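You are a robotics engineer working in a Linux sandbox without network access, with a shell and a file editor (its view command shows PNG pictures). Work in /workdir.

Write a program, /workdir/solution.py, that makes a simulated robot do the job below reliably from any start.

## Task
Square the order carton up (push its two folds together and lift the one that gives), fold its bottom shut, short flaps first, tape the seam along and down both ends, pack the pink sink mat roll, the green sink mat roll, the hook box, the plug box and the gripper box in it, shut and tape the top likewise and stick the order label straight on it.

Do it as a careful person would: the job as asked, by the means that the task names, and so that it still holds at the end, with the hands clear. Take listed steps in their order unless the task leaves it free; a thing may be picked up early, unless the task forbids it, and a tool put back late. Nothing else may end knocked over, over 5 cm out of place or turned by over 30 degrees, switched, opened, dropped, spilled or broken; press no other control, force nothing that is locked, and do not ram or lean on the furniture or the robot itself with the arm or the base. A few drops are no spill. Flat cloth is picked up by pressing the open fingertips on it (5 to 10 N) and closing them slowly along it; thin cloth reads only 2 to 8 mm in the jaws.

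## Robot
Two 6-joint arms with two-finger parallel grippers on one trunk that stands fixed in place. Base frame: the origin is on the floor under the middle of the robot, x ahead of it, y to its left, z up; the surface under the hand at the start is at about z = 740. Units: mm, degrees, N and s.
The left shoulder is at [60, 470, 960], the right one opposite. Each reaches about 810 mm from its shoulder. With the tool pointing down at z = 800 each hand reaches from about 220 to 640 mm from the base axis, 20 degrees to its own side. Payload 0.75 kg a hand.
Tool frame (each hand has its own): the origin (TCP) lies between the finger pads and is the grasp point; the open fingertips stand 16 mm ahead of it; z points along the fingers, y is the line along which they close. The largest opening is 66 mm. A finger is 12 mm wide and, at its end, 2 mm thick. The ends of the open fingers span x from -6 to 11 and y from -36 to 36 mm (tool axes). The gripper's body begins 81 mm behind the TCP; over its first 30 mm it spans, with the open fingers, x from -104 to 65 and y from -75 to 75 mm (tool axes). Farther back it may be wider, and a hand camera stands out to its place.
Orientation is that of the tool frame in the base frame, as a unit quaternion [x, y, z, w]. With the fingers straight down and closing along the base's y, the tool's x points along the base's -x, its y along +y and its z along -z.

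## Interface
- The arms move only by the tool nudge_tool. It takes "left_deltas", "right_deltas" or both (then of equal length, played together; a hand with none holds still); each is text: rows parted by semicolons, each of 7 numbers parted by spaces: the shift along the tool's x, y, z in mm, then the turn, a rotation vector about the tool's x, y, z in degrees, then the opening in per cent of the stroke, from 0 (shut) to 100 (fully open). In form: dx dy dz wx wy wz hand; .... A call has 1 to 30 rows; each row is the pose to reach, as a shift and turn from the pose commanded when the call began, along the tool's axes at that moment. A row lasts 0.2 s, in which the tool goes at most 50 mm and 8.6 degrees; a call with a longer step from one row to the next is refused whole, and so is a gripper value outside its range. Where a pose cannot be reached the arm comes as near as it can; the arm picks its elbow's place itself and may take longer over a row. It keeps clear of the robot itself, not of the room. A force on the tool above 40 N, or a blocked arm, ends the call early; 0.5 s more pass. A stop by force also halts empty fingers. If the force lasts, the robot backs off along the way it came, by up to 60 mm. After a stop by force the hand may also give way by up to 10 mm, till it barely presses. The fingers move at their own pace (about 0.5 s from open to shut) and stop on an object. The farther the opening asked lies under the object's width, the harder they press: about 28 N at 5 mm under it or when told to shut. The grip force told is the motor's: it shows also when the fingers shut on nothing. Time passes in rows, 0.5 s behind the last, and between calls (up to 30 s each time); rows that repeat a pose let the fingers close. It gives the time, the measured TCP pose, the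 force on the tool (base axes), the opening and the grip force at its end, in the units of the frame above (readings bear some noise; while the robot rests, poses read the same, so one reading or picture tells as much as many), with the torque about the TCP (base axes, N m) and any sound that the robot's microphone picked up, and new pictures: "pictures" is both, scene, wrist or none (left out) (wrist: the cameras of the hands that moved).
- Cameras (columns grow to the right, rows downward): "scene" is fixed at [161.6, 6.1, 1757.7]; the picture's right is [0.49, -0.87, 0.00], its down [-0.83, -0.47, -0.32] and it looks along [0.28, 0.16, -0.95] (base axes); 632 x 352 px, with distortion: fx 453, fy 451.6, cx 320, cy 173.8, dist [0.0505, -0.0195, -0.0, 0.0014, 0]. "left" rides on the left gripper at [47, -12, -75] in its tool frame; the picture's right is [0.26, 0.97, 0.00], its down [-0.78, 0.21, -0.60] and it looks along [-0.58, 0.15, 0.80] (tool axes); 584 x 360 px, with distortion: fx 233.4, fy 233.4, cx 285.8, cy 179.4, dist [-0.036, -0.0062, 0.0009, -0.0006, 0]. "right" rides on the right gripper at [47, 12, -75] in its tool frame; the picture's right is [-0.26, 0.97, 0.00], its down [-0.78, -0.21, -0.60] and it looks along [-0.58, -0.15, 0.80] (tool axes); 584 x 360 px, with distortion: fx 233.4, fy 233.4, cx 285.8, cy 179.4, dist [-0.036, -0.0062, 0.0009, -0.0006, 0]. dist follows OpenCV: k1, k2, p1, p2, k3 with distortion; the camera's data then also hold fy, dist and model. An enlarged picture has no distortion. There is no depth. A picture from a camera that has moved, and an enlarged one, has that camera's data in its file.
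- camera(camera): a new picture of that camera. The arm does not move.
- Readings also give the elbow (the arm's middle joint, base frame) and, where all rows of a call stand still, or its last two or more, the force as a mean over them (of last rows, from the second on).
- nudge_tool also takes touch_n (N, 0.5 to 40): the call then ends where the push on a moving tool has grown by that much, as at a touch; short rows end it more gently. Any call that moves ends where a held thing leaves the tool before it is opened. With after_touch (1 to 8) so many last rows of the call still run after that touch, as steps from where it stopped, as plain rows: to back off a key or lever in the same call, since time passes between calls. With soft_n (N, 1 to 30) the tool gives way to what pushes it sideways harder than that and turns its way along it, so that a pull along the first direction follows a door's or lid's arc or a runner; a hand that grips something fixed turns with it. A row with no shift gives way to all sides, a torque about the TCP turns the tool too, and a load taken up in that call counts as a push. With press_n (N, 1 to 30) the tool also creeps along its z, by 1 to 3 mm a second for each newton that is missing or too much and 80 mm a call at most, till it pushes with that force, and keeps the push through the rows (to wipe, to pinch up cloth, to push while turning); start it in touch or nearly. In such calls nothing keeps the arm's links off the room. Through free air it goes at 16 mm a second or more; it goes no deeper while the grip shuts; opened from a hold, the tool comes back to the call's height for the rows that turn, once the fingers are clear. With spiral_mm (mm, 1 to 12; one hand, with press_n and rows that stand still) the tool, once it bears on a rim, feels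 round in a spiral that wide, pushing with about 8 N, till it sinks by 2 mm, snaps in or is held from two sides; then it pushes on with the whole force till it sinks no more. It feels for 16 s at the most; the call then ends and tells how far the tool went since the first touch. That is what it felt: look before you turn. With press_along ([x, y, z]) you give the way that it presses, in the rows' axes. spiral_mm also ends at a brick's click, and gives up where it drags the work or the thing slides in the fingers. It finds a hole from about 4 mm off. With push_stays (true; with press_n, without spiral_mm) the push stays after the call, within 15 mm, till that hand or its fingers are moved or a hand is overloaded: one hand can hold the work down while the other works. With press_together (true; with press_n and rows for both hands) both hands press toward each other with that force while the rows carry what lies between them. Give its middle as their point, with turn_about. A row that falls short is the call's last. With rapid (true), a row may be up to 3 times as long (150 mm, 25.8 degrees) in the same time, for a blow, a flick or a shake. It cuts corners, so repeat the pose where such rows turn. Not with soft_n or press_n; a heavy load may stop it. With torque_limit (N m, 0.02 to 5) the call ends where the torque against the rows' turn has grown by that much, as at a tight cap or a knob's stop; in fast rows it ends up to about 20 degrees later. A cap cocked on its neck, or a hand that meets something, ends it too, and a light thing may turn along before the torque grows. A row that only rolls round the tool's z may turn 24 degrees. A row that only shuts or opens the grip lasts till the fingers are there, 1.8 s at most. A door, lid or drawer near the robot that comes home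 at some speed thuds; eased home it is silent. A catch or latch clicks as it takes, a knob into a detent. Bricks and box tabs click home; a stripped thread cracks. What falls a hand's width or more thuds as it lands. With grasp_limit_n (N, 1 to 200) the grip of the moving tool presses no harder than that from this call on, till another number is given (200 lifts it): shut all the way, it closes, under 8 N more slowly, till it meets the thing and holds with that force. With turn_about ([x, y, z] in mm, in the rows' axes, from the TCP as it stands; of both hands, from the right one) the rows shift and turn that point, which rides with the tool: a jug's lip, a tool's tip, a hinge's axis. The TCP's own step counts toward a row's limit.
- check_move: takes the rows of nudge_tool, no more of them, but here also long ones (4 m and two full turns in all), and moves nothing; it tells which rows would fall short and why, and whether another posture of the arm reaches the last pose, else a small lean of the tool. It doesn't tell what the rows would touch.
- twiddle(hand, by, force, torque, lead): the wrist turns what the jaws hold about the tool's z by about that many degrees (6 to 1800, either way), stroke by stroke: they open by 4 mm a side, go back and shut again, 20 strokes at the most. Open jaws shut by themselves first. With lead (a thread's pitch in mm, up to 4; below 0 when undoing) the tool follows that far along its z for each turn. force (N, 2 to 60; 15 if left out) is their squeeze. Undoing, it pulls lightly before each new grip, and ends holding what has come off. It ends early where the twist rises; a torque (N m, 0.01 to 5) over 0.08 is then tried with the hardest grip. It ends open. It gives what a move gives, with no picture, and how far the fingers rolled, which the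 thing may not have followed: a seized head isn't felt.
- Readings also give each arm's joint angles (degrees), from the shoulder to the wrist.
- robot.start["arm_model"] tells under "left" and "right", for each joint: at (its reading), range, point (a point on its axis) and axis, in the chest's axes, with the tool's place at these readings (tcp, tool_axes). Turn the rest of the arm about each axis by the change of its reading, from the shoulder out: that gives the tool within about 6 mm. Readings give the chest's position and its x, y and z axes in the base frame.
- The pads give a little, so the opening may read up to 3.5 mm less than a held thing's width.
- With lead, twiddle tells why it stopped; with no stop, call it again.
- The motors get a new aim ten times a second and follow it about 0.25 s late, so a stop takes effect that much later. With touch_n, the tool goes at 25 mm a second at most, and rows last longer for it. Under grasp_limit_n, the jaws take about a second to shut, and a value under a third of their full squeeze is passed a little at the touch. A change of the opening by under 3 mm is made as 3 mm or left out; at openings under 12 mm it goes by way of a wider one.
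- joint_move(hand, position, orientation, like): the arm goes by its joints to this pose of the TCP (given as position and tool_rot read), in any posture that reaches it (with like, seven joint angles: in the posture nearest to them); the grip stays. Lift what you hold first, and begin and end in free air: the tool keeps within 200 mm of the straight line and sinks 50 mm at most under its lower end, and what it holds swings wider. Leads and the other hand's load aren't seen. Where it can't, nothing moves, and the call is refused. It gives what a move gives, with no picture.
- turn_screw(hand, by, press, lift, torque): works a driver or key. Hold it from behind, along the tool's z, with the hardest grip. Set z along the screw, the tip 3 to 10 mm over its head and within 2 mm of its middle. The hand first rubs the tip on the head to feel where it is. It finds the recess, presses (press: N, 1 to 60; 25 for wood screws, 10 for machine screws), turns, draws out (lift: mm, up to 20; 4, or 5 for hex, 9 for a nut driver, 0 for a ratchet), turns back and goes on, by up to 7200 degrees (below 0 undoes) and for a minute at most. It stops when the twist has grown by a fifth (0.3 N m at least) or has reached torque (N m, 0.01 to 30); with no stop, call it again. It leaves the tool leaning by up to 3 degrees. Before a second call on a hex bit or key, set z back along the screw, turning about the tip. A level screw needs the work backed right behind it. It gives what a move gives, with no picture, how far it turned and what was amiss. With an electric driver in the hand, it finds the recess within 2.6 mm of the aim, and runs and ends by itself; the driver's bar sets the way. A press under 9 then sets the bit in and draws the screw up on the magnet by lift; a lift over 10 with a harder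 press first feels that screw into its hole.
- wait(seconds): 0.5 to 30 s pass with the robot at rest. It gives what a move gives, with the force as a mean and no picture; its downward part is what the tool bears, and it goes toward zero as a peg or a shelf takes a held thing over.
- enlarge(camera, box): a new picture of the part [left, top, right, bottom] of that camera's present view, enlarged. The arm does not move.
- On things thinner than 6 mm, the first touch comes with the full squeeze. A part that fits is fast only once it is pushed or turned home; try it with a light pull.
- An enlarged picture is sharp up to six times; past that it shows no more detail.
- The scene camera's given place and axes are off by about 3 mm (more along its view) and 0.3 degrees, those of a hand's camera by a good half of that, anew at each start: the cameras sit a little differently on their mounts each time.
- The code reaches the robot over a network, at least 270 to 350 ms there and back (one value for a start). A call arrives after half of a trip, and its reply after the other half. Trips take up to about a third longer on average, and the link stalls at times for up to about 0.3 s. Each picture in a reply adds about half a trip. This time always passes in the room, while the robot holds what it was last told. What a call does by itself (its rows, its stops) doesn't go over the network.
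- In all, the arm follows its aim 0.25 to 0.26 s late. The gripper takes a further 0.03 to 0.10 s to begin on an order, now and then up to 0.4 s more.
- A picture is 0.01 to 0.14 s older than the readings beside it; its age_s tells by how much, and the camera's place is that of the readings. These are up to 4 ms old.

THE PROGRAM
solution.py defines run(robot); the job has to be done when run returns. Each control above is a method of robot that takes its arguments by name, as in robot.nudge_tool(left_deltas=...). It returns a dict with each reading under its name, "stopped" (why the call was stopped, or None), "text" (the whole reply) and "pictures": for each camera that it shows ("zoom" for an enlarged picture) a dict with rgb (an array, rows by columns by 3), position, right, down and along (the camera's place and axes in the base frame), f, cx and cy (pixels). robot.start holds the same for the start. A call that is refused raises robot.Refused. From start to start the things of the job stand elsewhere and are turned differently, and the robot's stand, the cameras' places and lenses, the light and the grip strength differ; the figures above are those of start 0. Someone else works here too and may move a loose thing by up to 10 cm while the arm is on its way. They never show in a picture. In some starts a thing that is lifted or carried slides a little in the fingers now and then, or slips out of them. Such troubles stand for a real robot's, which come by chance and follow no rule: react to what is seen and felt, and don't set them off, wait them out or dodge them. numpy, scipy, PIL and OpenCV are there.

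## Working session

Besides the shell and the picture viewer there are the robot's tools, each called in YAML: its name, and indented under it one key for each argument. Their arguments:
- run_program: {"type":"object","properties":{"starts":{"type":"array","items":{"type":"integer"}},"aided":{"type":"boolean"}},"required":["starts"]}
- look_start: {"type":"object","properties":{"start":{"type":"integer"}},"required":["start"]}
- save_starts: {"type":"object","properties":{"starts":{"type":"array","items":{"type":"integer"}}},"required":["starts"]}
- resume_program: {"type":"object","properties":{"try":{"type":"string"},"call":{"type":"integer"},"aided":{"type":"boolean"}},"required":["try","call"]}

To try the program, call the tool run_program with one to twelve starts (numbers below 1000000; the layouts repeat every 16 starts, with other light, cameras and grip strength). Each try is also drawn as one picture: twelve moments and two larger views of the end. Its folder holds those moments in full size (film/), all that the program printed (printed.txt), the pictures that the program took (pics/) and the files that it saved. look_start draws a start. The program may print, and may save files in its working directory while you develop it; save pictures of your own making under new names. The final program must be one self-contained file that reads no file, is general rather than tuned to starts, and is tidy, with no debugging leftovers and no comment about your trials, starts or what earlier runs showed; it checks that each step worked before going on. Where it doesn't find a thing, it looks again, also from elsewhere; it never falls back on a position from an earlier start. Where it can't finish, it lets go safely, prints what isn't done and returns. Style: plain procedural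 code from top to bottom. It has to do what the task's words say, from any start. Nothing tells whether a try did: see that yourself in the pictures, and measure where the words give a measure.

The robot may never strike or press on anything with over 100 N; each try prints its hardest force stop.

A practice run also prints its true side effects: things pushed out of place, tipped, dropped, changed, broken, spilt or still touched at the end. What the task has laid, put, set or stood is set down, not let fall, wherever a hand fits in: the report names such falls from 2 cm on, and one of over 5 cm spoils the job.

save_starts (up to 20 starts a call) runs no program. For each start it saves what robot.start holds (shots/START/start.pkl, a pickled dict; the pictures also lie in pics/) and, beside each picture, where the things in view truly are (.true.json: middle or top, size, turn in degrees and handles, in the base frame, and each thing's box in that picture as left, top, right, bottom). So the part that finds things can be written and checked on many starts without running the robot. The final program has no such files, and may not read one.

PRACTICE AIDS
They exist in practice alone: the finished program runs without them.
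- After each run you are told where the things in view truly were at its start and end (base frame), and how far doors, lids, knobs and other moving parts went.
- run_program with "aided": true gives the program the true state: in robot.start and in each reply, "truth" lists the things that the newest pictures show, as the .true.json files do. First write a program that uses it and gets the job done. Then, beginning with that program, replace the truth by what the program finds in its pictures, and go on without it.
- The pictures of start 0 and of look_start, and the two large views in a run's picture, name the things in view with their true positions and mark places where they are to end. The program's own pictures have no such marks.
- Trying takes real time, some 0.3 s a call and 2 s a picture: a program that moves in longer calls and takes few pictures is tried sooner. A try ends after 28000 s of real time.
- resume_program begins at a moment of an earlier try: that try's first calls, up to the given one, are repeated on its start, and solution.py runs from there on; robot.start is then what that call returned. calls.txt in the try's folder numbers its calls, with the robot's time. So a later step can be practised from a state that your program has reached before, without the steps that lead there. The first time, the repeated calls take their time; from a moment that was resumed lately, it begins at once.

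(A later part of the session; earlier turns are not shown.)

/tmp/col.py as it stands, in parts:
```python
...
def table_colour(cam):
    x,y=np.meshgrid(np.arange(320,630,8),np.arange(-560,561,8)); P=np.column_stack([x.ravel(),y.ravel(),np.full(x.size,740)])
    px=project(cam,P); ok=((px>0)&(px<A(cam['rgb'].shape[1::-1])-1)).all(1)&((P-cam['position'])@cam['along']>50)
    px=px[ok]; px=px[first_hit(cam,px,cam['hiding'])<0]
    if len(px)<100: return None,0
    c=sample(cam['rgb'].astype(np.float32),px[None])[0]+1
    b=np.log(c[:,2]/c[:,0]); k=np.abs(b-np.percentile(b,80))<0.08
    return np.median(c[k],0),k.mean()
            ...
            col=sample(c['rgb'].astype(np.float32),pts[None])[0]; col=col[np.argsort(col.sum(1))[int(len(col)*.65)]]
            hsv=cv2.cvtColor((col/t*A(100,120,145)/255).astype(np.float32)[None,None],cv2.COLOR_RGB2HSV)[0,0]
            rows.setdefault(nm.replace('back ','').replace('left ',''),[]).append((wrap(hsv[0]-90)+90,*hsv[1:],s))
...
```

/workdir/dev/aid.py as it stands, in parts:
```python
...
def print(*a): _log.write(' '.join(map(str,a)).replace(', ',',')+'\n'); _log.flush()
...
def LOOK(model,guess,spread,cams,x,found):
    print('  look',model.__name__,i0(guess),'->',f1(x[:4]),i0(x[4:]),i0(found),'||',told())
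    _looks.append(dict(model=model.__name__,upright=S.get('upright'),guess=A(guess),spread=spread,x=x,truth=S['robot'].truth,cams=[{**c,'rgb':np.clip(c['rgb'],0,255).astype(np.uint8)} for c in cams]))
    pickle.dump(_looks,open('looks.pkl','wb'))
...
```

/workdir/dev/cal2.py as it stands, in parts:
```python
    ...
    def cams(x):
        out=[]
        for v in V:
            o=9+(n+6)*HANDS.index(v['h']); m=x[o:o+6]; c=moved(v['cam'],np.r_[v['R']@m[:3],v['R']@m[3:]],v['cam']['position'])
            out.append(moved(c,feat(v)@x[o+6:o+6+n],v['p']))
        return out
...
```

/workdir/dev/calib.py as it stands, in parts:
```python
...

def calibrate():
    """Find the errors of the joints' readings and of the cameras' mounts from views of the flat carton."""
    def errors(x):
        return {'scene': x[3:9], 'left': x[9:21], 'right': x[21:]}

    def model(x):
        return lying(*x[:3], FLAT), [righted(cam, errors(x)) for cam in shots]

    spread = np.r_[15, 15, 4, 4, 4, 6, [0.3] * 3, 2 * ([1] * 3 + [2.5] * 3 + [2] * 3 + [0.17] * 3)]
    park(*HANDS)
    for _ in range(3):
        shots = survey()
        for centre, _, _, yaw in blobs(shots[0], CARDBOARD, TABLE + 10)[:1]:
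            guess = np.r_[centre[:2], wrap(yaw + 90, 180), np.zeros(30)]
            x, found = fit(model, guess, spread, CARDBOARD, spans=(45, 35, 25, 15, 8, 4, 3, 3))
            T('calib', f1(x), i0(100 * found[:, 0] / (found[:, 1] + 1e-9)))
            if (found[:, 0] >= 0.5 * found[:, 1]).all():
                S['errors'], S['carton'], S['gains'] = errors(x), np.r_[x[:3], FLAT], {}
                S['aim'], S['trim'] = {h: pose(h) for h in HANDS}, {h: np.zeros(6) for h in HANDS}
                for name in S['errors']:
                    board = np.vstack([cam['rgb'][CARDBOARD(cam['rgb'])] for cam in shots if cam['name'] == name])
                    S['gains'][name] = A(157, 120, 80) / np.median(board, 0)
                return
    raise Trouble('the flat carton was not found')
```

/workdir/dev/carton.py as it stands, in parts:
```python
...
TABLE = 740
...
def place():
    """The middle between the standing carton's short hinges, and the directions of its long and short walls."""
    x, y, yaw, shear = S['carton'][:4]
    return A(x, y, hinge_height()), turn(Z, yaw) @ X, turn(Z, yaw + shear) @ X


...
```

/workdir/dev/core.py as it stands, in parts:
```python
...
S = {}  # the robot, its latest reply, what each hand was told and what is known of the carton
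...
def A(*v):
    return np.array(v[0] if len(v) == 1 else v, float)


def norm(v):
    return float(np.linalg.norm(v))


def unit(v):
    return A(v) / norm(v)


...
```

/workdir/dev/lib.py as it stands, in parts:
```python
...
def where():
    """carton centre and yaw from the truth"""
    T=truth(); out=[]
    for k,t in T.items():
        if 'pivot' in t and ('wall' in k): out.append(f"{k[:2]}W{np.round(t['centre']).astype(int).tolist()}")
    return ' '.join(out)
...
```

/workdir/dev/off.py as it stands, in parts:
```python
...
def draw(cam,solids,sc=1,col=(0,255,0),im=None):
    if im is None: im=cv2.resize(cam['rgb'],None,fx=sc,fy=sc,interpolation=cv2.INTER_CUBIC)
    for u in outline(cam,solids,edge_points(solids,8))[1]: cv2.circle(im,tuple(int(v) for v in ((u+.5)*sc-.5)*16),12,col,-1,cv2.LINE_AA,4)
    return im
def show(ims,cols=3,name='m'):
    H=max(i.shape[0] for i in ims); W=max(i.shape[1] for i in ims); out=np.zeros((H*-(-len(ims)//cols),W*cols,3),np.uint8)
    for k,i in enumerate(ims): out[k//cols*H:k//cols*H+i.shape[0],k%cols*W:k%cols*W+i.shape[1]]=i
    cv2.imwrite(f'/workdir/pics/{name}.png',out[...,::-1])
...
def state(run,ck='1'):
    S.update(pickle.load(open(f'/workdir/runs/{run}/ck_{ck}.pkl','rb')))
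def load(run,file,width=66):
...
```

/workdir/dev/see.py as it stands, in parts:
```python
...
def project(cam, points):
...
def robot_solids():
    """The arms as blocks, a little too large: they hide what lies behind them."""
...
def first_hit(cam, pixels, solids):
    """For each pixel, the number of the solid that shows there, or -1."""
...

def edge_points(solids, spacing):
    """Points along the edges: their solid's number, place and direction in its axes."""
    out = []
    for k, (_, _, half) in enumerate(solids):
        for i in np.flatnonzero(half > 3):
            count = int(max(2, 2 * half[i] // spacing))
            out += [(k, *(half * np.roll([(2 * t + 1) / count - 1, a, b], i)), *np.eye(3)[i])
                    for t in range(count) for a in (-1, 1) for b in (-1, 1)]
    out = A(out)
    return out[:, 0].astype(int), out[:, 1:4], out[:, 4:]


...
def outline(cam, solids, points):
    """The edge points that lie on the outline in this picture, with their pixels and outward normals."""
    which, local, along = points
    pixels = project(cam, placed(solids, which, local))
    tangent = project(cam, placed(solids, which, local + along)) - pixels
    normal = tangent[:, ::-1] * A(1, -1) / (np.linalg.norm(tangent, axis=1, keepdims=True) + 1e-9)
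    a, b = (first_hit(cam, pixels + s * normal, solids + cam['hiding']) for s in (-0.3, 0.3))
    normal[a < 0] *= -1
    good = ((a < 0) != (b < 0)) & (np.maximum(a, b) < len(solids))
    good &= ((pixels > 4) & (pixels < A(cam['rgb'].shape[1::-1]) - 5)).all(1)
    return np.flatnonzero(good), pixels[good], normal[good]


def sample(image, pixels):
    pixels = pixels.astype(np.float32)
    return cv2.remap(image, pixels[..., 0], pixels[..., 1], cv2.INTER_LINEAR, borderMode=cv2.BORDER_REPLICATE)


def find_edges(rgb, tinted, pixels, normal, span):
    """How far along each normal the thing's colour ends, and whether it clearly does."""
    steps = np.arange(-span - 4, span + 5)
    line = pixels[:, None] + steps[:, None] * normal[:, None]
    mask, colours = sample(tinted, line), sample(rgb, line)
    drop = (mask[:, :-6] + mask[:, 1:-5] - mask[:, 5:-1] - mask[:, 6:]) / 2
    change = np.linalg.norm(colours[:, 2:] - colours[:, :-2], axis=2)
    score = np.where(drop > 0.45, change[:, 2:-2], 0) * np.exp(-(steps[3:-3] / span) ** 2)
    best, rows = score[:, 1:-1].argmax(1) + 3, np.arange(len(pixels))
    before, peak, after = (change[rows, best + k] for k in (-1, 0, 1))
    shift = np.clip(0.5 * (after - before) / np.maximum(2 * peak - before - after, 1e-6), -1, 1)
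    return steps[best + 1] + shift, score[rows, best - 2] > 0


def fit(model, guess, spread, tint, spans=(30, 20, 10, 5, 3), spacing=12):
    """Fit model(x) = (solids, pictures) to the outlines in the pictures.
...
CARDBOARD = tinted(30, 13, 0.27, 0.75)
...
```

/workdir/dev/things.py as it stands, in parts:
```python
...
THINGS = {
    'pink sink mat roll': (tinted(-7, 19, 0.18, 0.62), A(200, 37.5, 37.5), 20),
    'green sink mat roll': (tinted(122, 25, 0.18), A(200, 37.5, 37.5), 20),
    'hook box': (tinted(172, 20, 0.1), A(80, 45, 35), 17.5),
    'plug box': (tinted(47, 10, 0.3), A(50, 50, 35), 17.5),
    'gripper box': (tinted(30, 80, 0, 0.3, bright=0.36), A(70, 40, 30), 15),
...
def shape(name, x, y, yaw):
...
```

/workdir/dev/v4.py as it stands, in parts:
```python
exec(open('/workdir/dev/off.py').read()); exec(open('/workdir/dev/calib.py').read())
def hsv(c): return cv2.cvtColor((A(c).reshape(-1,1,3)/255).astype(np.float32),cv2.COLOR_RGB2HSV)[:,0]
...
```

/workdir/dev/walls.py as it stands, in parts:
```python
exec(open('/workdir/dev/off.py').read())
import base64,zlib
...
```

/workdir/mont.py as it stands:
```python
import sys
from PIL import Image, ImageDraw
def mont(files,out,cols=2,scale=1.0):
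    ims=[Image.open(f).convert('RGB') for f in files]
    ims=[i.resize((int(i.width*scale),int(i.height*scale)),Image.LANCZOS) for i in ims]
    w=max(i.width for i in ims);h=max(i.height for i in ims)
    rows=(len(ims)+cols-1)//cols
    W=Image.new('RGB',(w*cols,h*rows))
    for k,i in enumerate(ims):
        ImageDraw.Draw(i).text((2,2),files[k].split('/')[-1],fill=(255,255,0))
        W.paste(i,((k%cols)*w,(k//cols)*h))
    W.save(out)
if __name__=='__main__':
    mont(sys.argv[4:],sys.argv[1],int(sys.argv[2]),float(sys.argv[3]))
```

View /workdir/pics/m.png

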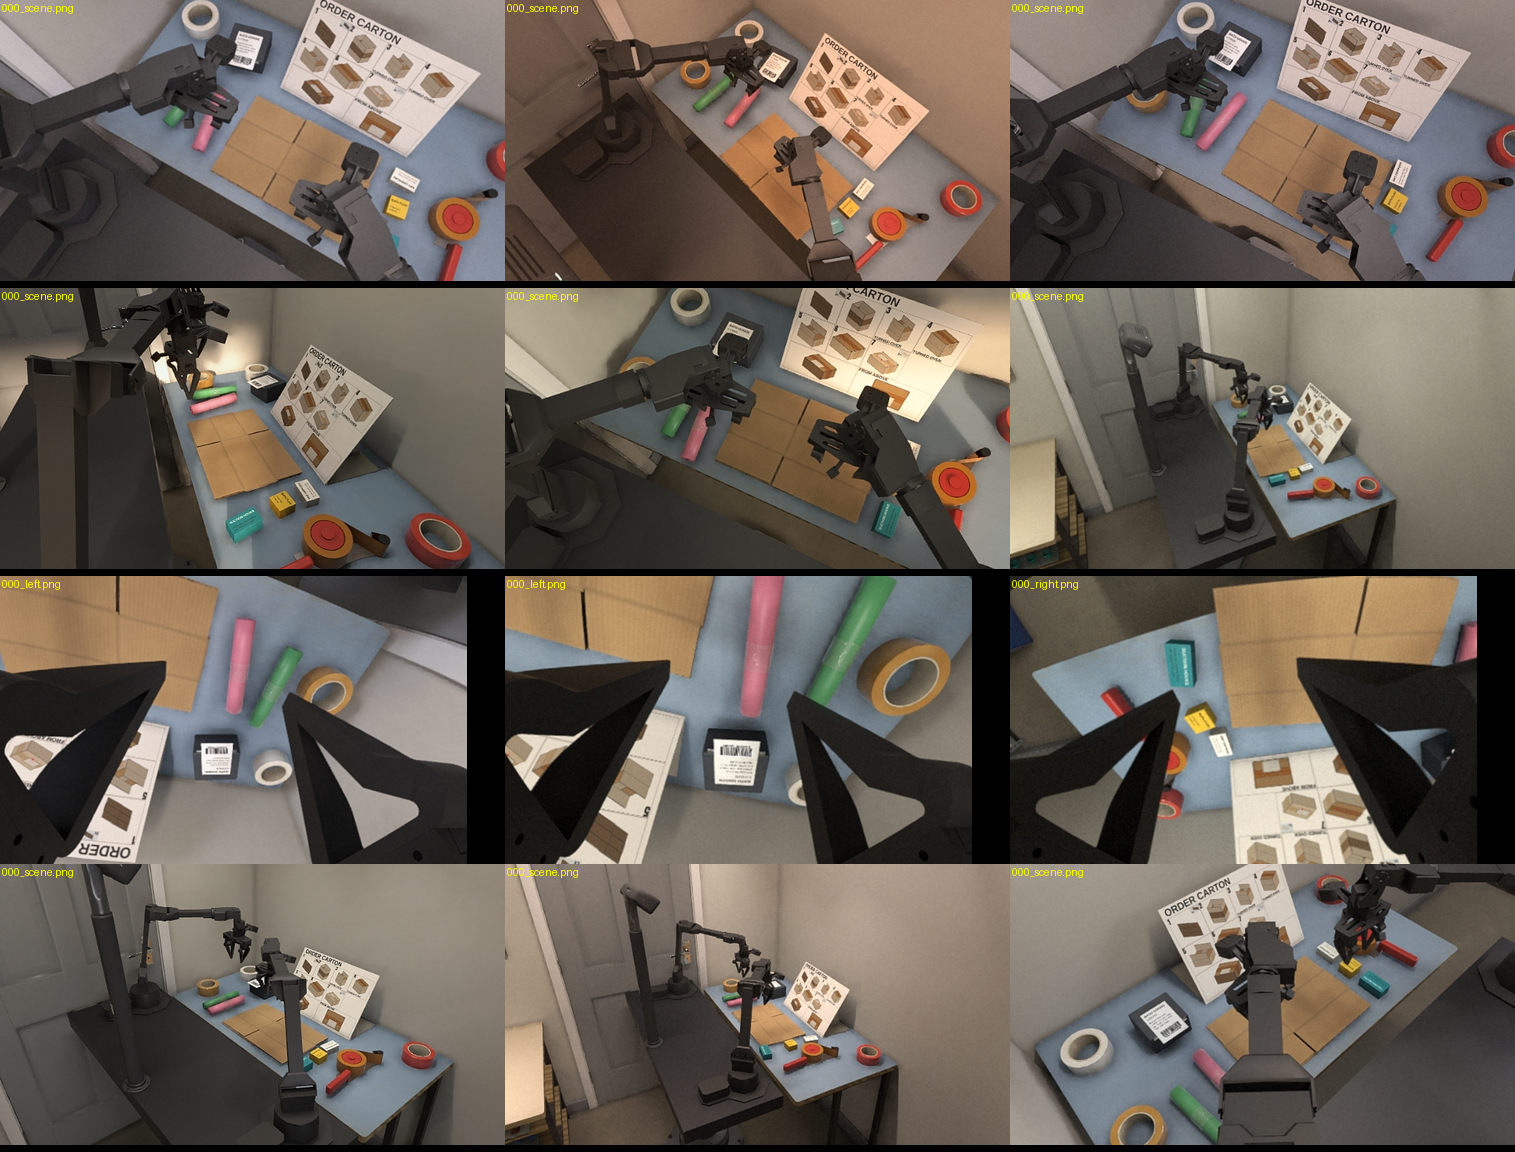

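```bash
cd /workdir; cat > /tmp/c2.py <<'E'
exec(open('/tmp/col.py').read().split('rows={}')[0])
for s in (0,16,17,22,26,27,42,49,51):
    d=pickle.load(open(f'/workdir/shots/{s}/start.pkl','rb')); S['reply']=d
    o=[]
    for n,c in d['pictures'].items():
        cam={**c,'name':n,'hiding':robot_solids(),**{k:A(c[k]) for k in ('position','right','down','along')}}
        t,sh=table_colour(cam); 
        board=cam['rgb'][CARDBOARD(cam['rgb'])]
        o.append(f"{n} table{t.round()} {sh:.2f} board{np.median(board,0)}")
    print(s,*o)
im=cv2.imread('/workdir/shots/0/pics/000_left.png')[...,::-1]; print(im[60,260],im[40,100],im[150,280],im[290,100],im[214,268])
im=cv2.imread('/workdir/shots/0/pics/000_scene.png')[...,::-1]; print(im[230,250],im[200,320],im[150,200],im[100,560])
E
python3 /tmp/c2.py
```

```text
0 scene table[130. 139. 156.] 0.40 board[165. 126.  91.] right table[135. 147. 165.] 0.33 board[172. 136.  99.] left table[117. 129. 141.] 0.49 board[168. 132.  93.]
16 scene table[100. 110. 118.] 0.29 board[99. 75. 46.] right table[ 97. 106. 113.] 0.26 board[100.  73.  52.] left table[112. 117. 121.] 0.42 board[156. 115.  73.]
17 scene table[148. 136. 130.] 0.60 board[106.  83.  66.] right table[128. 139. 150.] 0.33 board[151. 117.  80.] left table[112. 124. 131.] 0.54 board[166. 131.  90.]
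22 scene table[128. 130. 125.] 0.31 board[112.  85.  54.] right table[91. 93. 95.] 0.25 board[113.  85.  55.] left table[65. 73. 77.] 0.45 board[102.  79.  52.]
26 scene table[118. 123. 139.] 0.50 board[140. 108.  83.] right table[129. 140. 152.] 0.30 board[153. 119.  85.] left table[112. 119. 129.] 0.58 board[163. 122.  84.]
27 scene table[113. 127. 137.] 0.38 board[77. 61. 46.] right table[139. 156. 164.] 0.40 board[170. 136.  93.] left table[ 88. 102. 111.] 0.51 board[158. 130.  92.]
42 scene table[134. 149. 157.] 0.43 board[86. 73. 54.] right table[147. 158. 163.] 0.32 board[169. 130.  85.] left table[127. 135. 138.] 0.41 board[160. 121.  78.]
49 scene table[126. 120. 120.] 0.57 board[140. 103.  72.] right table[115. 119. 124.] 0.35 board[139. 101.  67.] left table[104. 108. 109.] 0.54 board[148. 107.  68.]
51 scene table[147. 153. 162.] 0.41 board[88. 73. 58.] right table[148. 157. 165.] 0.35 board[175. 134.  90.] left table[138. 138. 142.] 0.42 board[149. 111.  74.]
[174 137  98] [152 119  85] [107 116 134] [19 18 19] [200 193 192]
[55 48 45] [162 124  91] [108 118 133] [141 111  89]
```

```bash
cd /workdir; cat > /tmp/c3.py <<'E'
exec(open('/tmp/col.py').read().split('rows={}')[0])
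for run in ('087_start17','087_start18','087_start22','087_start27'):
    S['errors']={'scene':np.zeros(6),'left':np.zeros(12),'right':np.zeros(12)}
    S['gains']={k:np.ones(3) for k in S['errors']}
    out={}
    for f in sorted(glob.glob(f'/workdir/runs/{run}/pics/*.png')):
        f=os.path.basename(f)[:-4]
        cam=load(run,f); t,sh=table_colour(cam)
        if t is not None: out.setdefault(cam['name'],[]).append(np.r_[t,sh])
    for k,v in out.items():
        v=A(v); print(run,k,len(v),'G',np.percentile(v[:,1],[0,10,50,90,100]).round(),'B/R',np.percentile(v[:,2]/v[:,0],[0,10,50,90,100]).round(2),'G/R',np.percentile(v[:,1]/v[:,0],[0,10,50,90,100]).round(2))
E
python3 /tmp/c3.py; python3 mont.py pics/m.png 4 0.6 $(ls runs/087_start22/pics/*_right.png | sed -n '2,7p;10p;14p') $(ls runs/087_start22/pics/*_zoom.png | sed -n '1p;5p;20p;40p') $(ls runs/087_start17/pics/*_zoom.png | head -1) $(ls runs/087_start27/pics/*_zoom.png | tail -3)
```

```text
087_start17 left 20 G [125. 134. 151. 158. 172.] B/R [1.16 1.16 1.17 1.18 1.19] G/R [1.09 1.09 1.1  1.11 1.11]
087_start17 right 20 G [134. 136. 146. 154. 162.] B/R [1.16 1.16 1.17 1.18 1.19] G/R [1.08 1.08 1.09 1.1  1.1 ]
087_start17 scene 8 G [114. 118. 120. 125. 136.] B/R [0.88 0.88 0.89 0.89 0.89] G/R [0.92 0.92 0.92 0.93 0.93]
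087_start18 left 40 G [ 64.  74. 126. 149. 164.] B/R [0.43 0.44 0.97 1.01 1.02] G/R [0.69 0.69 0.97 0.99 1.  ]
087_start18 right 34 G [ 22.  23. 106. 147. 157.] B/R [0.52 0.54 0.71 1.15 1.17] G/R [0.66 0.71 0.78 1.07 1.08]
087_start18 scene 106 G [105. 120. 134. 142. 147.] B/R [1.02 1.05 1.08 1.1  1.1 ] G/R [1.02 1.04 1.05 1.06 1.06]
087_start22 left 32 G [ 50.  53.  62.  88. 114.] B/R [0.49 0.5  0.51 1.19 1.2 ] G/R [0.77 0.78 0.78 1.14 1.21]
087_start22 right 49 G [ 17.  25.  89. 113. 155.] B/R [0.36 0.48 0.93 1.05 1.11] G/R [0.55 0.68 0.97 1.04 1.1 ]
087_start22 scene 122 G [ 68.  75.  83.  94. 127.] B/R [0.93 0.99 1.1  1.1  1.11] G/R [1.   1.05 1.09 1.1  1.1 ]
087_start27 left 22 G [ 76.  79.  94. 144. 167.] B/R [0.58 0.58 0.89 1.27 1.29] G/R [0.82 0.82 0.97 1.16 1.17]
087_start27 right 24 G [ 19.  23. 120. 159. 169.] B/R [0.5  0.61 1.13 1.2  1.22] G/R [0.72 0.73 1.09 1.13 1.14]
087_start27 scene 49 G [ 95.  97. 108. 115. 124.] B/R [1.18 1.18 1.2  1.21 1.23] G/R [1.11 1.11 1.12 1.12 1.13]
```

View /workdir/pics/m.png

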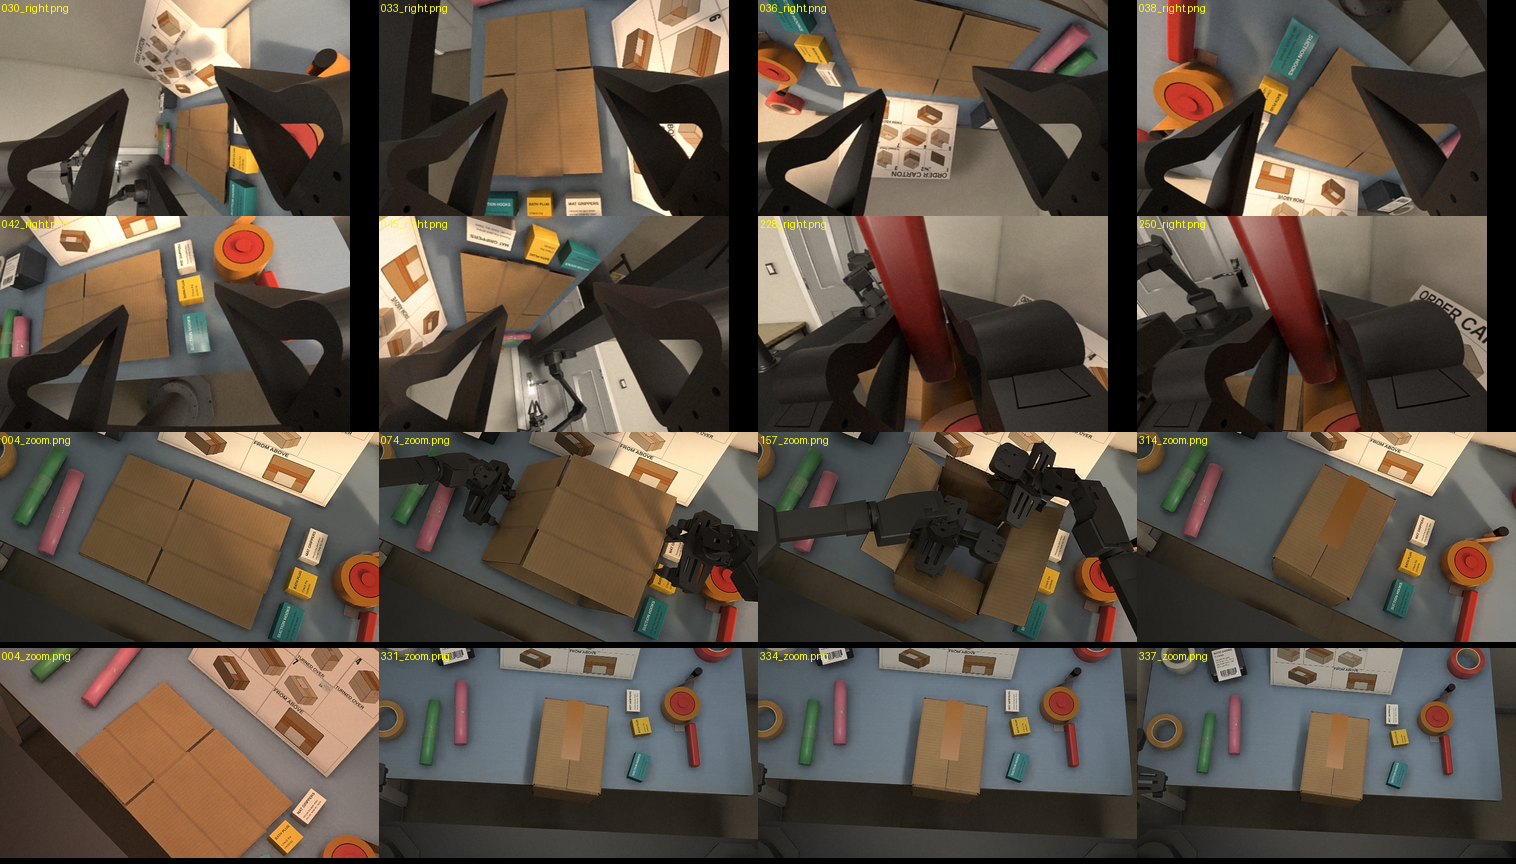

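```bash
cd /workdir; cat > /tmp/c4.py <<'E'
exec(open('/workdir/dev/off.py').read())
o=[]
for s in range(56):
    d=pickle.load(open(f'/workdir/shots/{s}/start.pkl','rb')); c=d['pictures']['scene']
    v=A(c['position'])-A(400,0,800)
    o.append((round(np.degrees(np.arcsin(unit(v)[2]))),f"{s}:{np.round(c['position']).astype(int).tolist()} f{c['f']:.0f} {c['rgb'].shape[1]}x{c['rgb'].shape[0]}".replace(', ',',')))
for e,t in sorted(o): print(e,t,end=' | ')
print(d['pictures'].keys(), d['pictures']['left'].keys(), d['pictures']['left']['f'])
E
python3 /tmp/c4.py; cat runs/087_start16/log.txt | cut -c1-250 | head; cat runs/087_start17/log.txt | cut -c1-300 | head -5; tail -5 runs/087_start27/log.txt | cut -c1-300
```

```text
32 51:[-440,-1588,1927] f474 632x352 | 34 50:[-525,-981,1700] f474 632x352 | 39 16:[215,-670,1356] f348 632x352 | 40 42:[-261,-1505,2183] f474 632x352 | 51 53:[157,-547,1551] f362 632x352 | 52 32:[-203,-834,2125] f474 632x352 | 53 39:[41,492,1623] f455 632x352 | 67 24:[133,289,1708] f456 632x352 | 67 30:[201,325,1718] f395 632x352 | 70 17:[25,-240,2041] f474 632x352 | 70 7:[134,230,1753] f330 632x352 | 71 44:[-20,67,2052] f474 632x352 | 72 18:[-2,-17,2056] f474 632x352 | 72 28:[-10,66,2056] f474 632x352 | 72 29:[-18,28,2052] f474 632x352 | 72 36:[182,223,1736] f427 632x352 | 72 48:[139,169,1746] f414 632x352 | 72 4:[106,-263,2032] f474 632x352 | 73 21:[129,-130,1760] f426 632x352 | 73 25:[36,-125,2055] f474 632x352 | 73 31:[49,-142,2056] f474 632x352 | 73 37:[33,-161,2098] f474 632x352 | 73 41:[225,-218,1709] f382 632x352 | 73 46:[145,-104,1720] f460 632x352 | 73 54:[35,-87,2060] f474 632x352 | 73 5:[18,82,2111] f474 632x352 | 74 22:[132,17,1733] f470 632x352 | 74 8:[34,28,2065] f474 632x352 | 75 13:[241,-188,1723] f381 632x352 | 75 6:[66,63,2082] f474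 632x352 | 76 0:[162,6,1758] f453 632x352 | 76 10:[70,-50,2100] f474 632x352 | 76 11:[230,-167,1765] f375 632x352 | 76 15:[85,73,2087] f474 632x352 | 76 19:[84,42,2091] f474 632x352 | 76 23:[173,104,1776] f474 632x352 | 76 26:[165,6,1767] f458 632x352 | 76 38:[90,11,2087] f474 632x352 | 76 47:[218,159,1756] f377 632x352 | 76 52:[204,147,1751] f434 632x352 | 76 55:[167,-17,1767] f460 632x352 | 77 27:[96,82,2123] f474 632x352 | 78 1:[205,89,1774] f393 632x352 | 78 2:[222,-86,1745] f412 632x352 | 78 45:[240,-129,1740] f354 632x352 | 79 12:[230,-60,1752] f378 632x352 | 79 14:[219,24,1758] f435 632x352 | 79 33:[216,8,1773] f374 632x352 | 79 34:[217,-13,1755] f401 632x352 | 79 3:[220,46,1765] f437 632x352 | 79 40:[212,-38,1743] f416 632x352 | 79 43:[247,121,1801] f445 632x352 | 79 49:[220,-60,1765] f369 632x352 | 79 9:[236,72,1764] f419 632x352 | 80 20:[241,-47,1748] f413 632x352 | 80 35:[241,-68,1759] f373 632x352 | dict_keys(['scene', 'right', 'left']) dict_keys(['position', 'right', 'down', 'along', 'f', 'cx', 'cy', 'fy', 'dist', 'model', 'age_s', 'rgb']) 233.4
calib [528.4,233.8,-6.7,0.0,0.0,0.0,0.0,0.0,0.0,0.2,0.1,-0.2,2.8,-4.6,1.5,0.4,0.7,-0.1,-0.0,0.0,0.0,-0.4,-0.3,-0.5,2.4,1.3,-0.4,0.2,-0.1,0.1,0.0,0.0,-0.0] [0,27,9,0,7,13,27,55,0,10,0,0,0,0]
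calib [529.7,234.9,-2.8,0.0,0.0,0.0,0.0,0.0,0.0,1.0,0.1,-0.5,2.4,-5.0,1.1,0.6,0.3,0.2,-0.0,0.0,0.0,-0.2,-0.0,0.2,3.4,-1.1,1.7,-0.2,-0.3,-0.2,0.0,-0.0,0.0] [0,25,0,0,9,14,34,24,0,14,16,2,0,0]
calib [519.2,240.0,-3.9,0.0,0.0,0.0,0.0,0.0,0.0,0.6,-0.0,-0.4,3.6,-4.0,2.0,-0.0,0.1,-0.0,-0.0,-0.0,0.0,-1.3,1.0,0.8,0.8,-2.8,1.2,0.0,-0.2,0.1,-0.0,0.0,0.0] [0,48,0,0,7,5,33,29,0,8,20,7,39,0]
Stopped,as the flat carton was not found. Not done: calibrate; square the carton up; stand it up; shut and tape the bottom; turn it over; pack the goods; shut and tape the top; stick the label on.
calib [339.0,85.4,55.2,0.9,0.9,1.6,0.2,-0.1,-0.0,-0.5,0.8,0.3,0.1,-2.5,-0.0,0.3,-0.7,0.5,0.0,0.0,0.0,0.2,0.0,-0.2,3.4,0.1,0.0,-0.2,0.1,0.1,-0.0,-0.0,-0.0] [4,16,3,7,6,5,13,12,9,5,3,2,15,4]
calib [335.5,79.6,53.1,0.1,0.6,-0.4,0.1,-0.0,0.0,-1.2,0.3,0.1,0.2,-2.3,1.2,0.3,0.0,0.2,-0.0,0.0,0.0,0.2,-0.2,-0.3,3.0,0.9,1.1,-0.4,-0.2,-0.2,0.0,-0.0,0.0] [4,24,2,8,8,11,19,9,9,6,4,4,15,4]
calib [341.4,81.8,53.8,1.3,0.6,0.9,0.1,-0.2,-0.0,-1.0,0.2,0.1,0.5,-2.5,0.8,0.5,0.1,0.0,-0.0,0.0,0.0,-0.1,0.5,0.7,3.4,0.4,1.3,-0.1,-0.1,-0.2,0.0,-0.0,0.0] [5,22,5,7,10,7,16,10,8,4,3,4,14,4]
Stopped,as the flat carton was not found. Not done: calibrate; square the carton up; stand it up; shut and tape the bottom; turn it over; pack the goods; shut and tape the top; stick the label on.
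note seat [-11.7,1.5,2.3,6.9,-0.0] [[54,131],[0,0],[9,9]] handle[30.5,3.2,-15.0] centre[-63.8,20.7,-13.8]
gun down t=501 |l p[243,452,1111] m[-7,2,-9] u[0,0,0] F[2,-1,1] w66 |r p[470,-394,759] m[2,4,-2] u[0,0,0] F[-1,0,1] w19 || BB=90 LB=90 sh=90 in[392,-20,921],175
  look standing [393,-18,-5,90,90,90,90,90] -> [392.3,-19.3,-5.4,89.6] [90,90,90,90] [[55,145]] ||  in[392,-20,921],175
  look standing [393,-18,-5,90,90,90,90,90] -> [392.3,-19.7,-5.3,89.5] [90,90,90,90] [[55,146],[0,19],[1,3]] ||  in[392,-20,921],175
Stopped,as the carton is not as expected. Not done: shut and tape the bottom; turn it over; pack the goods; shut and tape the top; stick the label on.
```

```bash
cd /workdir; sed -i 's/A(100,120,145)/A(120,130,138)/' /tmp/col.py; python3 /tmp/col.py | head -7; cat > /tmp/reg.py <<'E'
exec(open('/workdir/dev/off.py').read())
RUNS=sorted(os.path.basename(d) for d in glob.glob('/workdir/runs/087_*'))
def raw(run,file):
    keep=S['errors'],S.get('gains'); S['errors']={'scene':np.zeros(6),'left':np.zeros(12),'right':np.zeros(12)}; S['gains']={k:np.ones(3) for k in S['errors']}
    cam=load(run,file); S['errors'],S['gains']=keep; return cam
def survey_of(run):
    fs=[os.path.basename(f)[:-4] for f in sorted(glob.glob(f'/workdir/runs/{run}/pics/*.png'))]
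    return [raw(run,f) for f in fs if not f.startswith('000')][:14]
E
grep -n "" dev/off.py | tail -3 | cut -c1-100; ls -la runs/087_start18/*.pkl | awk '{print $5,$9}'
```

```text
gripper box 84 h[19.0, 29.0, 38.0, 131.0, 266.0] s[0.01, 0.02, 0.12, 0.17, 0.17] v[0.38, 0.74, 0.88, 1.02, 1.04]
order label 103 h[17.0, 26.0, 34.0, 103.0, 208.0] s[0.01, 0.03, 0.11, 0.14, 0.17] v[0.7, 0.79, 0.93, 1.14, 1.19]
order carton wall 177 h[27.0, 29.0, 31.0, 33.0, 34.0] s[0.44, 0.46, 0.48, 0.51, 0.54] v[0.45, 0.53, 0.61, 0.8, 0.87]
hook box 67 h[173.0, 175.0, 180.0, 183.0, 222.0] s[0.02, 0.32, 0.54, 0.62, 0.64] v[0.43, 0.45, 0.5, 0.68, 0.84]
plug box 59 h[39.0, 42.0, 44.0, 51.0, 54.0] s[0.45, 0.53, 0.72, 0.77, 0.9] v[0.34, 0.72, 0.86, 1.01, 1.14]
pink 55 h[-14.0, -13.0, -9.0, -4.0, -2.0] s[0.32, 0.34, 0.41, 0.44, 0.45] v[0.67, 0.7, 0.84, 1.04, 1.28]
green 31 h[106.0, 107.0, 122.0, 128.0, 128.0] s[0.3, 0.32, 0.36, 0.4, 0.41] v[0.42, 0.44, 0.6, 0.88, 0.9]
30:    cam['hiding']=robot_solids(); cam=righted(cam,S['errors'])
31:    return {**cam,'rgb':(cam['rgb']*S['gains'][name]).astype(np.float32)}
32:def u8(cam): return {**cam,'rgb':np.clip(cam['rgb'],0,255).astype(np.uint8)}
670039 runs/087_start18/ck_1.pkl
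672852 runs/087_start18/ck_2.pkl
672884 runs/087_start18/ck_3.pkl
673213 runs/087_start18/ck_4.pkl
673213 runs/087_start18/ck_5.pkl
672884 runs/087_start18/ck_c0.pkl
672852 runs/087_start18/ck_p.pkl
673213 runs/087_start18/ck_pink.pkl
672884 runs/087_start18/ck_s0.pkl
673213 runs/087_start18/ck_t0.pkl
38844944 runs/087_start18/gun.pkl
13424001 runs/087_start18/looks.pkl
1486480 runs/087_start18/seen.pkl
```

```bash
cd /workdir; cp -r dev dev_087; python3 - <<'E'
import re
p='dev/see.py'; s=open(p).read()
s=s.replace('''    """How far along each normal the thing's colour ends, and whether it clearly does."""
    steps = np.arange(-span - 4, span + 5)
    line = pixels[:, None] + steps[:, None] * normal[:, None]
    mask, colours = sample(tinted, line), sample(rgb, line)
    drop = (mask[:, :-6] + mask[:, 1:-5] - mask[:, 5:-1] - mask[:, 6:]) / 2
    change = np.linalg.norm(colours[:, 2:] - colours[:, :-2], axis=2)
    score = np.where(drop > 0.45, change[:, 2:-2], 0) * np.exp(-(steps[3:-3] / span) ** 2)
''','''    """How far along each normal the thing's colour ends, and whether it clearly does.

    Within a short span a sharp change counts too, since the floor has the colour of cardboard.
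    """
    steps = np.arange(-span - 4, span + 5)
    line = pixels[:, None] + steps[:, None] * normal[:, None]
    mask, colours = sample(tinted, line), sample(rgb, line)
    within, beyond = (mask[:, :-6] + mask[:, 1:-5]) / 2, (mask[:, 5:-1] + mask[:, 6:]) / 2
    change = np.linalg.norm(colours[:, 2:] - colours[:, :-2], axis=2)
    sharp = (span <= 5) & (within > 0.45) & (change[:, 2:-2] > 0.16 * np.linalg.norm(colours[:, 1:-5], axis=2))
    score = np.where((within - beyond > 0.45) | sharp, change[:, 2:-2], 0) * np.exp(-(steps[3:-3] / span) ** 2)
''')
s=s.replace('''    good &= ((pixels > 4) & (pixels < A(cam['rgb'].shape[1::-1]) - 5)).all(1)
''','''    good &= in_picture(cam, pixels)
''')
s=s.replace('''def edge_points(''','''def in_picture(cam, pixels):
    return ((pixels > 4) & (pixels < A(cam['rgb'].shape[1::-1]) - 5)).all(-1)


def edge_points(''')
open(p,'w').write(s)
p='dev/calib.py'; s=open(p).read()
s=s.replace('''def calibrate():''','''def colour_gains(cams):
    """Gains that give the table its true colour in a camera's pictures: it is the bluest large thing there."""
    x, y = np.mgrid[320:630:8, -560:561:8].reshape(2, -1)
    colours = []
    for cam in cams:
        pixels = project(cam, np.column_stack([x, y, np.full(len(x), TABLE)]))
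        pixels = pixels[in_picture(cam, pixels) & (first_hit(cam, pixels, cam['hiding']) < 0)].astype(int)
        colours.append(cam['rgb'][pixels[:, 1], pixels[:, 0]] + 1.0)
    colours = np.vstack(colours)
    blue = np.log(colours[:, 2] / colours[:, 0])
    return A(120, 130, 138) / np.median(colours[abs(blue - np.percentile(blue, 80)) < 0.08], 0)


def calibrate():''')
open(p,'w').write(s)
E
cat >> /tmp/reg.py <<'E'
def gains_of(run):
    sh=survey_of(run); return {n:colour_gains([c for c in sh if c['name']==n]) for n in ('scene','left','right')}
def regain(cam,old,new): return {**cam,'rgb':(cam['rgb']/old[cam['name']]*new[cam['name']]).astype(np.float32)}
E
cat > /tmp/r1.py <<'E'
exec(open('/tmp/reg.py').read())
ims=[]
for run in RUNS:
    if not os.path.exists(f'/workdir/runs/{run}/ck_1.pkl'): continue
    state(run); old=S['gains']; new=gains_of(run)
    L=pickle.load(open(f'/workdir/runs/{run}/looks.pkl','rb')); o=[]; d=[]
    for k,l in enumerate(L):
        S['upright']=l['upright']; model=globals()[l['model']]; cams=[regain(c,old,new) for c in l['cams']]
        x,found=fit(lambda x:(model(*x),cams),l['guess'],l['spread'],CARDBOARD,spans=(40,30,20,10,5,3))
        r=found[:,0].sum()/found[:,1].sum(); o.append(r); d.append(abs(x-l['x'])[:4])
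        if r<0.55 or d[-1].max()>2.5: print('   ',k,l['model'],round(r,2),found.tolist(),(x-l['x']).round(1)); ims.append(cv2.resize(draw(u8(cams[0]),model(*x)),None,fx=.8,fy=.8))
    print(run,'gains',*[new[n].round(2) for n in new],'ratio',np.percentile(o,[0,20,50]).round(2),'maxdiff',np.max(d,0).round(1))
if ims: show(ims[:12],3)
E
time python3 /tmp/r1.py
```

```text
    0 lying 1.0 [[119.0, 119.0]] [ -2.5 -14.7   0.2   0. ]
    9 standing 0.77 [[96.0, 125.0]] [ -30.1   -1.5 -111.    -0.     0.1    0.     0.     0. ]
    10 standing 0.92 [[146.0, 159.0]] [ 24.6   6.3 -56.   -0.    0.    0.    0.    0. ]
    11 standing 0.79 [[102.0, 129.0]] [  0.    0.1 180.   -0.    0.    0.    0.    0. ]
    12 standing 0.78 [[100.0, 129.0]] [ 11.4   4.4 -15.   -0.    0.    0.    0.    0. ]
087_start18 gains [0.94 0.98 1.01] [0.83 0.91 0.95] [0.88 0.89 0.88] ratio [0.77 0.79 0.92] maxdiff [ 30.1  14.7 180.    0.1]
    0 lying 1.0 [[109.0, 109.0]] [ -6.  -17.2  -0.1  -0. ]
    9 standing 0.82 [[105.0, 128.0]] [-14.3 -12.6  12.   -0.    0.    0.    0.1   0. ]
    10 standing 0.85 [[106.0, 124.0]] [-5.3 -3.8  7.  -0.1  0.   0.   0.   0. ]
    11 standing 0.85 [[104.0, 123.0]] [-5.3 -3.8  7.  -0.1  0.   0.   0.   0. ]
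    12 standing 0.85 [[105.0, 123.0]] [-5.3 -3.9  7.  -0.1  0.   0.   0.   0. ]
    13 standing 0.85 [[105.0, 124.0]] [-5.2 -3.8  7.1 -0.1  0.   0.   0.   0. ]
    14 standing 0.85 [[105.0, 123.0]] [-5.5 -3.9  7.  -0.1  0.   0.  -0.   0. ]
087_start19 gains [1.05 1.02 1.05] [0.94 1.   1.07] [0.81 0.81 0.85] ratio [0.74 0.85 0.85] maxdiff [14.3 17.2 12.   1.1]
    8 standing 0.78 [[95.0, 122.0]] [ -32.   -15.9 -111.     0.     0.     0.     0.     0. ]
    9 standing 0.91 [[107.0, 118.0]] [ 29.4   5.8 -57.    0.    0.    0.    0.    0. ]
    10 standing 0.8 [[107.0, 134.0]] [ -0.   0. 180.  -0.   0.   0.   0.   0.]
    11 standing 0.79 [[106.0, 134.0]] [  7.7   3.2 -15.   -0.    0.    0.    0.    0. ]
    31 standing 0.95 [[88.0, 93.0]] [  -9.4   13.2 -115.     0.     0.     0.     0.     0. ]
    32 standing 1.0 [[92.0, 92.0]] [ 20.8  16.4 -67.    0.    0.    0.    0.    0. ]
    33 standing 0.93 [[90.0, 97.0]] [  0.   0. 180.  -0.   0.   0.   0.   0.]
    34 standing 0.94 [[91.0, 97.0]] [  1.4   0.1 -16.    0.    0.    0.    0.    0. ]
087_start20 gains [1.43 1.49 1.55] [1.32 1.37 1.42] [1.25 1.31 1.39] ratio [0.76 0.86 0.93] maxdiff [ 32.   16.4 180.    0.3]
    8 standing 0.79 [[97.0, 123.0]] [ -28.3  -11.7 -114.     0.     0.     0.     0.     0. ]
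    9 standing 0.96 [[106.0, 110.0]] [ 33.8  13.3 -63.   -0.    0.    0.    0.    0. ]
    10 standing 0.78 [[102.0, 131.0]] [  0.   0. 180.  -0.   0.   0.   0.   0.]
    11 standing 0.77 [[101.0, 131.0]] [  6.3  -0.4 -16.   -0.    0.    0.    0.    0. ]
087_start22 gains [1.6 1.6 1.7] [1.32 1.34 1.44] [1.32 1.35 1.47] ratio [0.77 0.82 0.92] maxdiff [ 33.8  13.3 180.    0.9]
    8 standing 0.77 [[95.0, 123.0]] [ -26.2  -12.9 -113.     0.     0.     0.     0.     0. ]
    9 standing 0.86 [[101.0, 118.0]] [ 21.8   3.6 -56.   -0.    0.    0.    0.    0. ]
    10 standing 0.82 [[111.0, 135.0]] [  0.   0. 180.  -0.   0.   0.   0.   0.]
    11 standing 0.82 [[108.0, 132.0]] [ 10.2   2.6 -17.   -0.    0.    0.    0.    0. ]
    30 standing 1.0 [[115.0, 115.0]] [-8.  -0.3 -8.   0.   0.   0.   0.   0. ]
    31 standing 0.76 [[68.0, 89.0]] [  -7.9    0.9 -111.     0.     0.     0.     0.     0. ]
    32 standing 0.92 [[79.0, 86.0]] [ 10.1   5.3 -60.    0.    0.    0.    0.    0. ]
    33 standing 0.98 [[91.0, 93.0]] [  0.   0. 180.   0.   0.   0.   0.   0.]
    34 standing 0.96 [[89.0, 93.0]] [  3.3  -0.6 -15.   -0.    0.    0.    0.    0. ]
087_start23 gains [0.99 0.99 0.99] [0.83 0.84 0.85] [0.92 0.91 0.9 ] ratio [0.75 0.84 0.94] maxdiff [ 26.2  12.9 180.    0.1]
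    8 standing 0.81 [[87.0, 108.0]] [-5.6  2.5 10.   0.   0.   0.   0.   0. ]
    9 standing 0.84 [[100.0, 119.0]] [-7.2  0.9  7.   0.   0.   0.   0.   0. ]
    10 standing 0.83 [[99.0, 119.0]] [-7.2  1.8  7.   0.   0.   0.   0.   0. ]
    11 standing 0.87 [[103.0, 119.0]] [-6.   2.2  7.   0.   0.   0.   0.   0. ]
    12 standing 0.87 [[104.0, 119.0]] [-5.8  4.1  6.   0.   0.   0.   0.   0. ]
    13 standing 0.86 [[102.0, 119.0]] [-5.8  6.2  6.   0.   0.   0.   0.   0. ]
087_start24 gains [1.11 1.09 1.04] [1.09 1.03 0.99] [1.01 0.97 0.93] ratio [0.81 0.84 0.87] maxdiff [ 7.2  6.2 10.   0. ]
    0 lying 1.0 [[174.0, 174.0]] [-10.6 -14.4   0.   -0. ]
    9 standing 0.9 [[119.0, 132.0]] [ -29.7  -10.5 -116.    -0.     0.     0.     0.     0. ]
    10 standing 0.95 [[94.0, 99.0]] [ 25.3   3.9 -57.   -0.    0.    0.    0.    0. ]
    11 standing 0.9 [[105.0, 117.0]] [ -0.1  -0.2 180.1  -0.    0.    0.    0.    0. ]
    12 standing 0.89 [[104.0, 117.0]] [ 12.6  -0.2 -15.8  -0.    0.    0.    0.    0. ]
087_start25 gains [1.45 1.41 1.47] [1.33 1.33 1.38] [0.97 0.96 0.99] ratio [0.78 0.89 0.91] maxdiff [ 29.7  14.4 180.1   1.1]
    0 lying 1.0 [[111.0, 111.0]] [-12.5 -13.7  -4.7   0. ]
    9 standing 0.82 [[107.0, 130.0]] [ -30.9   -8.7 -114.    -0.     0.     0.     0.     0. ]
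    10 standing 0.86 [[104.0, 121.0]] [ 19.6   2.5 -55.    0.    0.    0.    0.    0. ]
087_start26 gains [1.12 1.15 1.08] [0.93 0.95 0.95] [1.   1.   0.98] ratio [0.82 0.87 0.97] maxdiff [ 30.9  13.7 114.    0.1]
    0 lying 0.99 [[108.0, 109.0]] [-1.5 -2.9 -9.1 -0. ]
087_start27 gains [1.2  1.16 1.15] [1.02 0.95 0.91] [0.9  0.87 0.86] ratio [0.69 0.78 0.92] maxdiff [1.5 2.9 9.1 2. ]
    0 lying 1.0 [[112.0, 112.0]] [-1.8 -8.3  0.1 -0. ]
    9 standing 0.81 [[101.0, 124.0]] [ -23.6   -2.9 -113.    -0.     0.     0.     0.     0. ]
    10 standing 0.95 [[113.0, 119.0]] [ 24.3   4.8 -55.9  -0.    0.    0.    0.    0. ]
    11 standing 0.82 [[121.0, 148.0]] [ -0.   0. 180.  -0.   0.   0.   0.   0.]
    12 standing 0.79 [[118.0, 149.0]] [ 12.7   1.4 -16.    0.    0.    0.    0.    0. ]
    15 standing 0.94 [[147.0, 156.0]] [-3.1 -0.4  0.1  0.   0.  -2.1  0.   0.8]
    31 standing 0.87 [[87.0, 100.0]] [  -4.3    0.4 -116.     0.     0.     0.     0.     0. ]
    32 standing 0.95 [[89.0, 94.0]] [  6.2   3.5 -59.   -0.    0.    0.    0.    0. ]
    33 standing 1.0 [[92.0, 92.0]] [  0.   0. 180.  -0.   0.   0.   0.   0.]
    34 standing 1.0 [[92.0, 92.0]] [  5.1   2.5 -16.    0.    0.    0.    0.    0. ]
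087_start29 gains [1.17 1.23 1.22] [0.94 0.95 0.93] [0.89 0.89 0.87] ratio [0.79 0.87 0.96] maxdiff [ 24.3   8.3 180.    0.2]
real	1m1.159s
user	0m55.637s
sys	0m3.157s
```

```bash
cd /workdir; sed -i "s/guess=A(guess),spread=spread,x=x,/guess=A(guess),spread=spread,x=x.copy(),/" dev/aid.py; cat > /tmp/r2.py <<'E'
exec(open('/tmp/reg.py').read())
def SEEN(*a): return ''
ims=[]; st={}
for run in RUNS:
    if not os.path.exists(f'/workdir/runs/{run}/seen.pkl'): continue
    state(run); new=gains_of(run); S['panels']=[]
    for name,cam,guess,turns,old,tr in pickle.load(open(f'/workdir/runs/{run}/seen.pkl','rb')):
        cam={**cam,'rgb':(cv2.imdecode(cam['rgb'],1)*new[cam['name']]).astype(np.float32)}
        fits=[fit(lambda x:(shape(name,*x),[cam]),guess+A(0,0,m),(15,15,15),THINGS[name][0],spans=(25,15,8,4,3),spacing=6) for m in turns]
        place,((found,shown),)=max(fits,key=lambda f:f[1][0,0])
        tt=[t for t in tr if t['name'][-8:]==name[-8:]]
        err=min([norm(A(t['centre'][:2])-place[:2]) for t in tt]+[999]) if name!='tape gun' else 0
        r=found/max(shown,1); st.setdefault((name,cam['name']),[]).append((r,err))
        if r<0.72 or err>9:
            print(run[-2:],name,cam['name'],found,shown,round(r,2),'err',round(err))
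            c=u8(cam); m=THINGS[name][0](cam['rgb']); c['rgb'][~m]//=2; ims.append(cv2.resize(draw(c,shape(name,*place)),(500,300)))
for k,v in sorted(st.items()): v=A(v); print(k,len(v),np.percentile(v[:,0],[0,20,50]).round(2),np.percentile(v[:,1],[50,100]).round())
if ims: show(ims[:12],3)
E
time python3 /tmp/r2.py
```

```text
18 tape gun right 40.0 57.0 0.7 err 0
18 tape gun right 38.0 56.0 0.68 err 0
20 gripper box scene 12.0 36.0 0.33 err 340
20 label scene 62.0 62.0 1.0 err 999
20 label scene 54.0 54.0 1.0 err 999
20 label scene 62.0 62.0 1.0 err 999
22 hook box right 0.0 50.0 0.0 err 72
22 plug box scene 29.0 42.0 0.69 err 1
22 plug box scene 27.0 42.0 0.64 err 1
22 plug box scene 27.0 42.0 0.64 err 2
22 plug box scene 28.0 42.0 0.67 err 1
23 tape gun right 33.0 52.0 0.63 err 0
23 label scene 81.0 81.0 1.0 err 999
23 label scene 69.0 69.0 1.0 err 999
23 label scene 78.0 78.0 1.0 err 999
24 tape gun right 38.0 57.0 0.67 err 0
25 tape gun right 41.0 58.0 0.71 err 0
25 green sink mat roll left 104.0 154.0 0.68 err 7
25 green sink mat roll left 70.0 159.0 0.44 err 62
25 green sink mat roll left 106.0 156.0 0.68 err 9
25 green sink mat roll left 64.0 167.0 0.38 err 62
25 green sink mat roll left 99.0 131.0 0.76 err 10
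25 green sink mat roll left 84.0 190.0 0.44 err 60
25 green sink mat roll left 84.0 112.0 0.75 err 9
25 green sink mat roll left 71.0 159.0 0.45 err 58
25 green sink mat roll left 67.0 181.0 0.37 err 63
26 tape gun right 42.0 59.0 0.71 err 0
29 tape gun right 40.0 58.0 0.69 err 0
29 label scene 62.0 62.0 1.0 err 999
29 label scene 47.0 47.0 1.0 err 999
29 label scene 56.0 56.0 1.0 err 999
('green sink mat roll', 'left') 23 [0.37 0.54 0.87] [ 7. 63.]
('green sink mat roll', 'scene') 16 [0.81 0.84 0.92] [3. 6.]
('gripper box', 'right') 6 [0.97 1.   1.  ] [4. 5.]
('gripper box', 'scene') 4 [0.33 0.57 0.84] [  4. 340.]
('hook box', 'right') 13 [0.   0.9  0.98] [ 3. 72.]
('hook box', 'scene') 5 [0.98 0.98 0.98] [3. 4.]
('label', 'scene') 9 [1. 1. 1.] [999. 999.]
('pink sink mat roll', 'left') 12 [0.8  0.87 0.93] [5. 7.]
('pink sink mat roll', 'scene') 6 [0.89 0.9  0.92] [3. 6.]
('plug box', 'right') 11 [1. 1. 1.] [4. 5.]
('plug box', 'scene') 9 [0.64 0.66 0.74] [2. 4.]
('tape gun', 'right') 50 [0.63 0.77 0.83] [0. 0.]
('tape gun', 'scene') 25 [0.72 0.74 0.82] [0. 0.]
real	0m56.601s
user	0m54.529s
sys	0m2.100s
```

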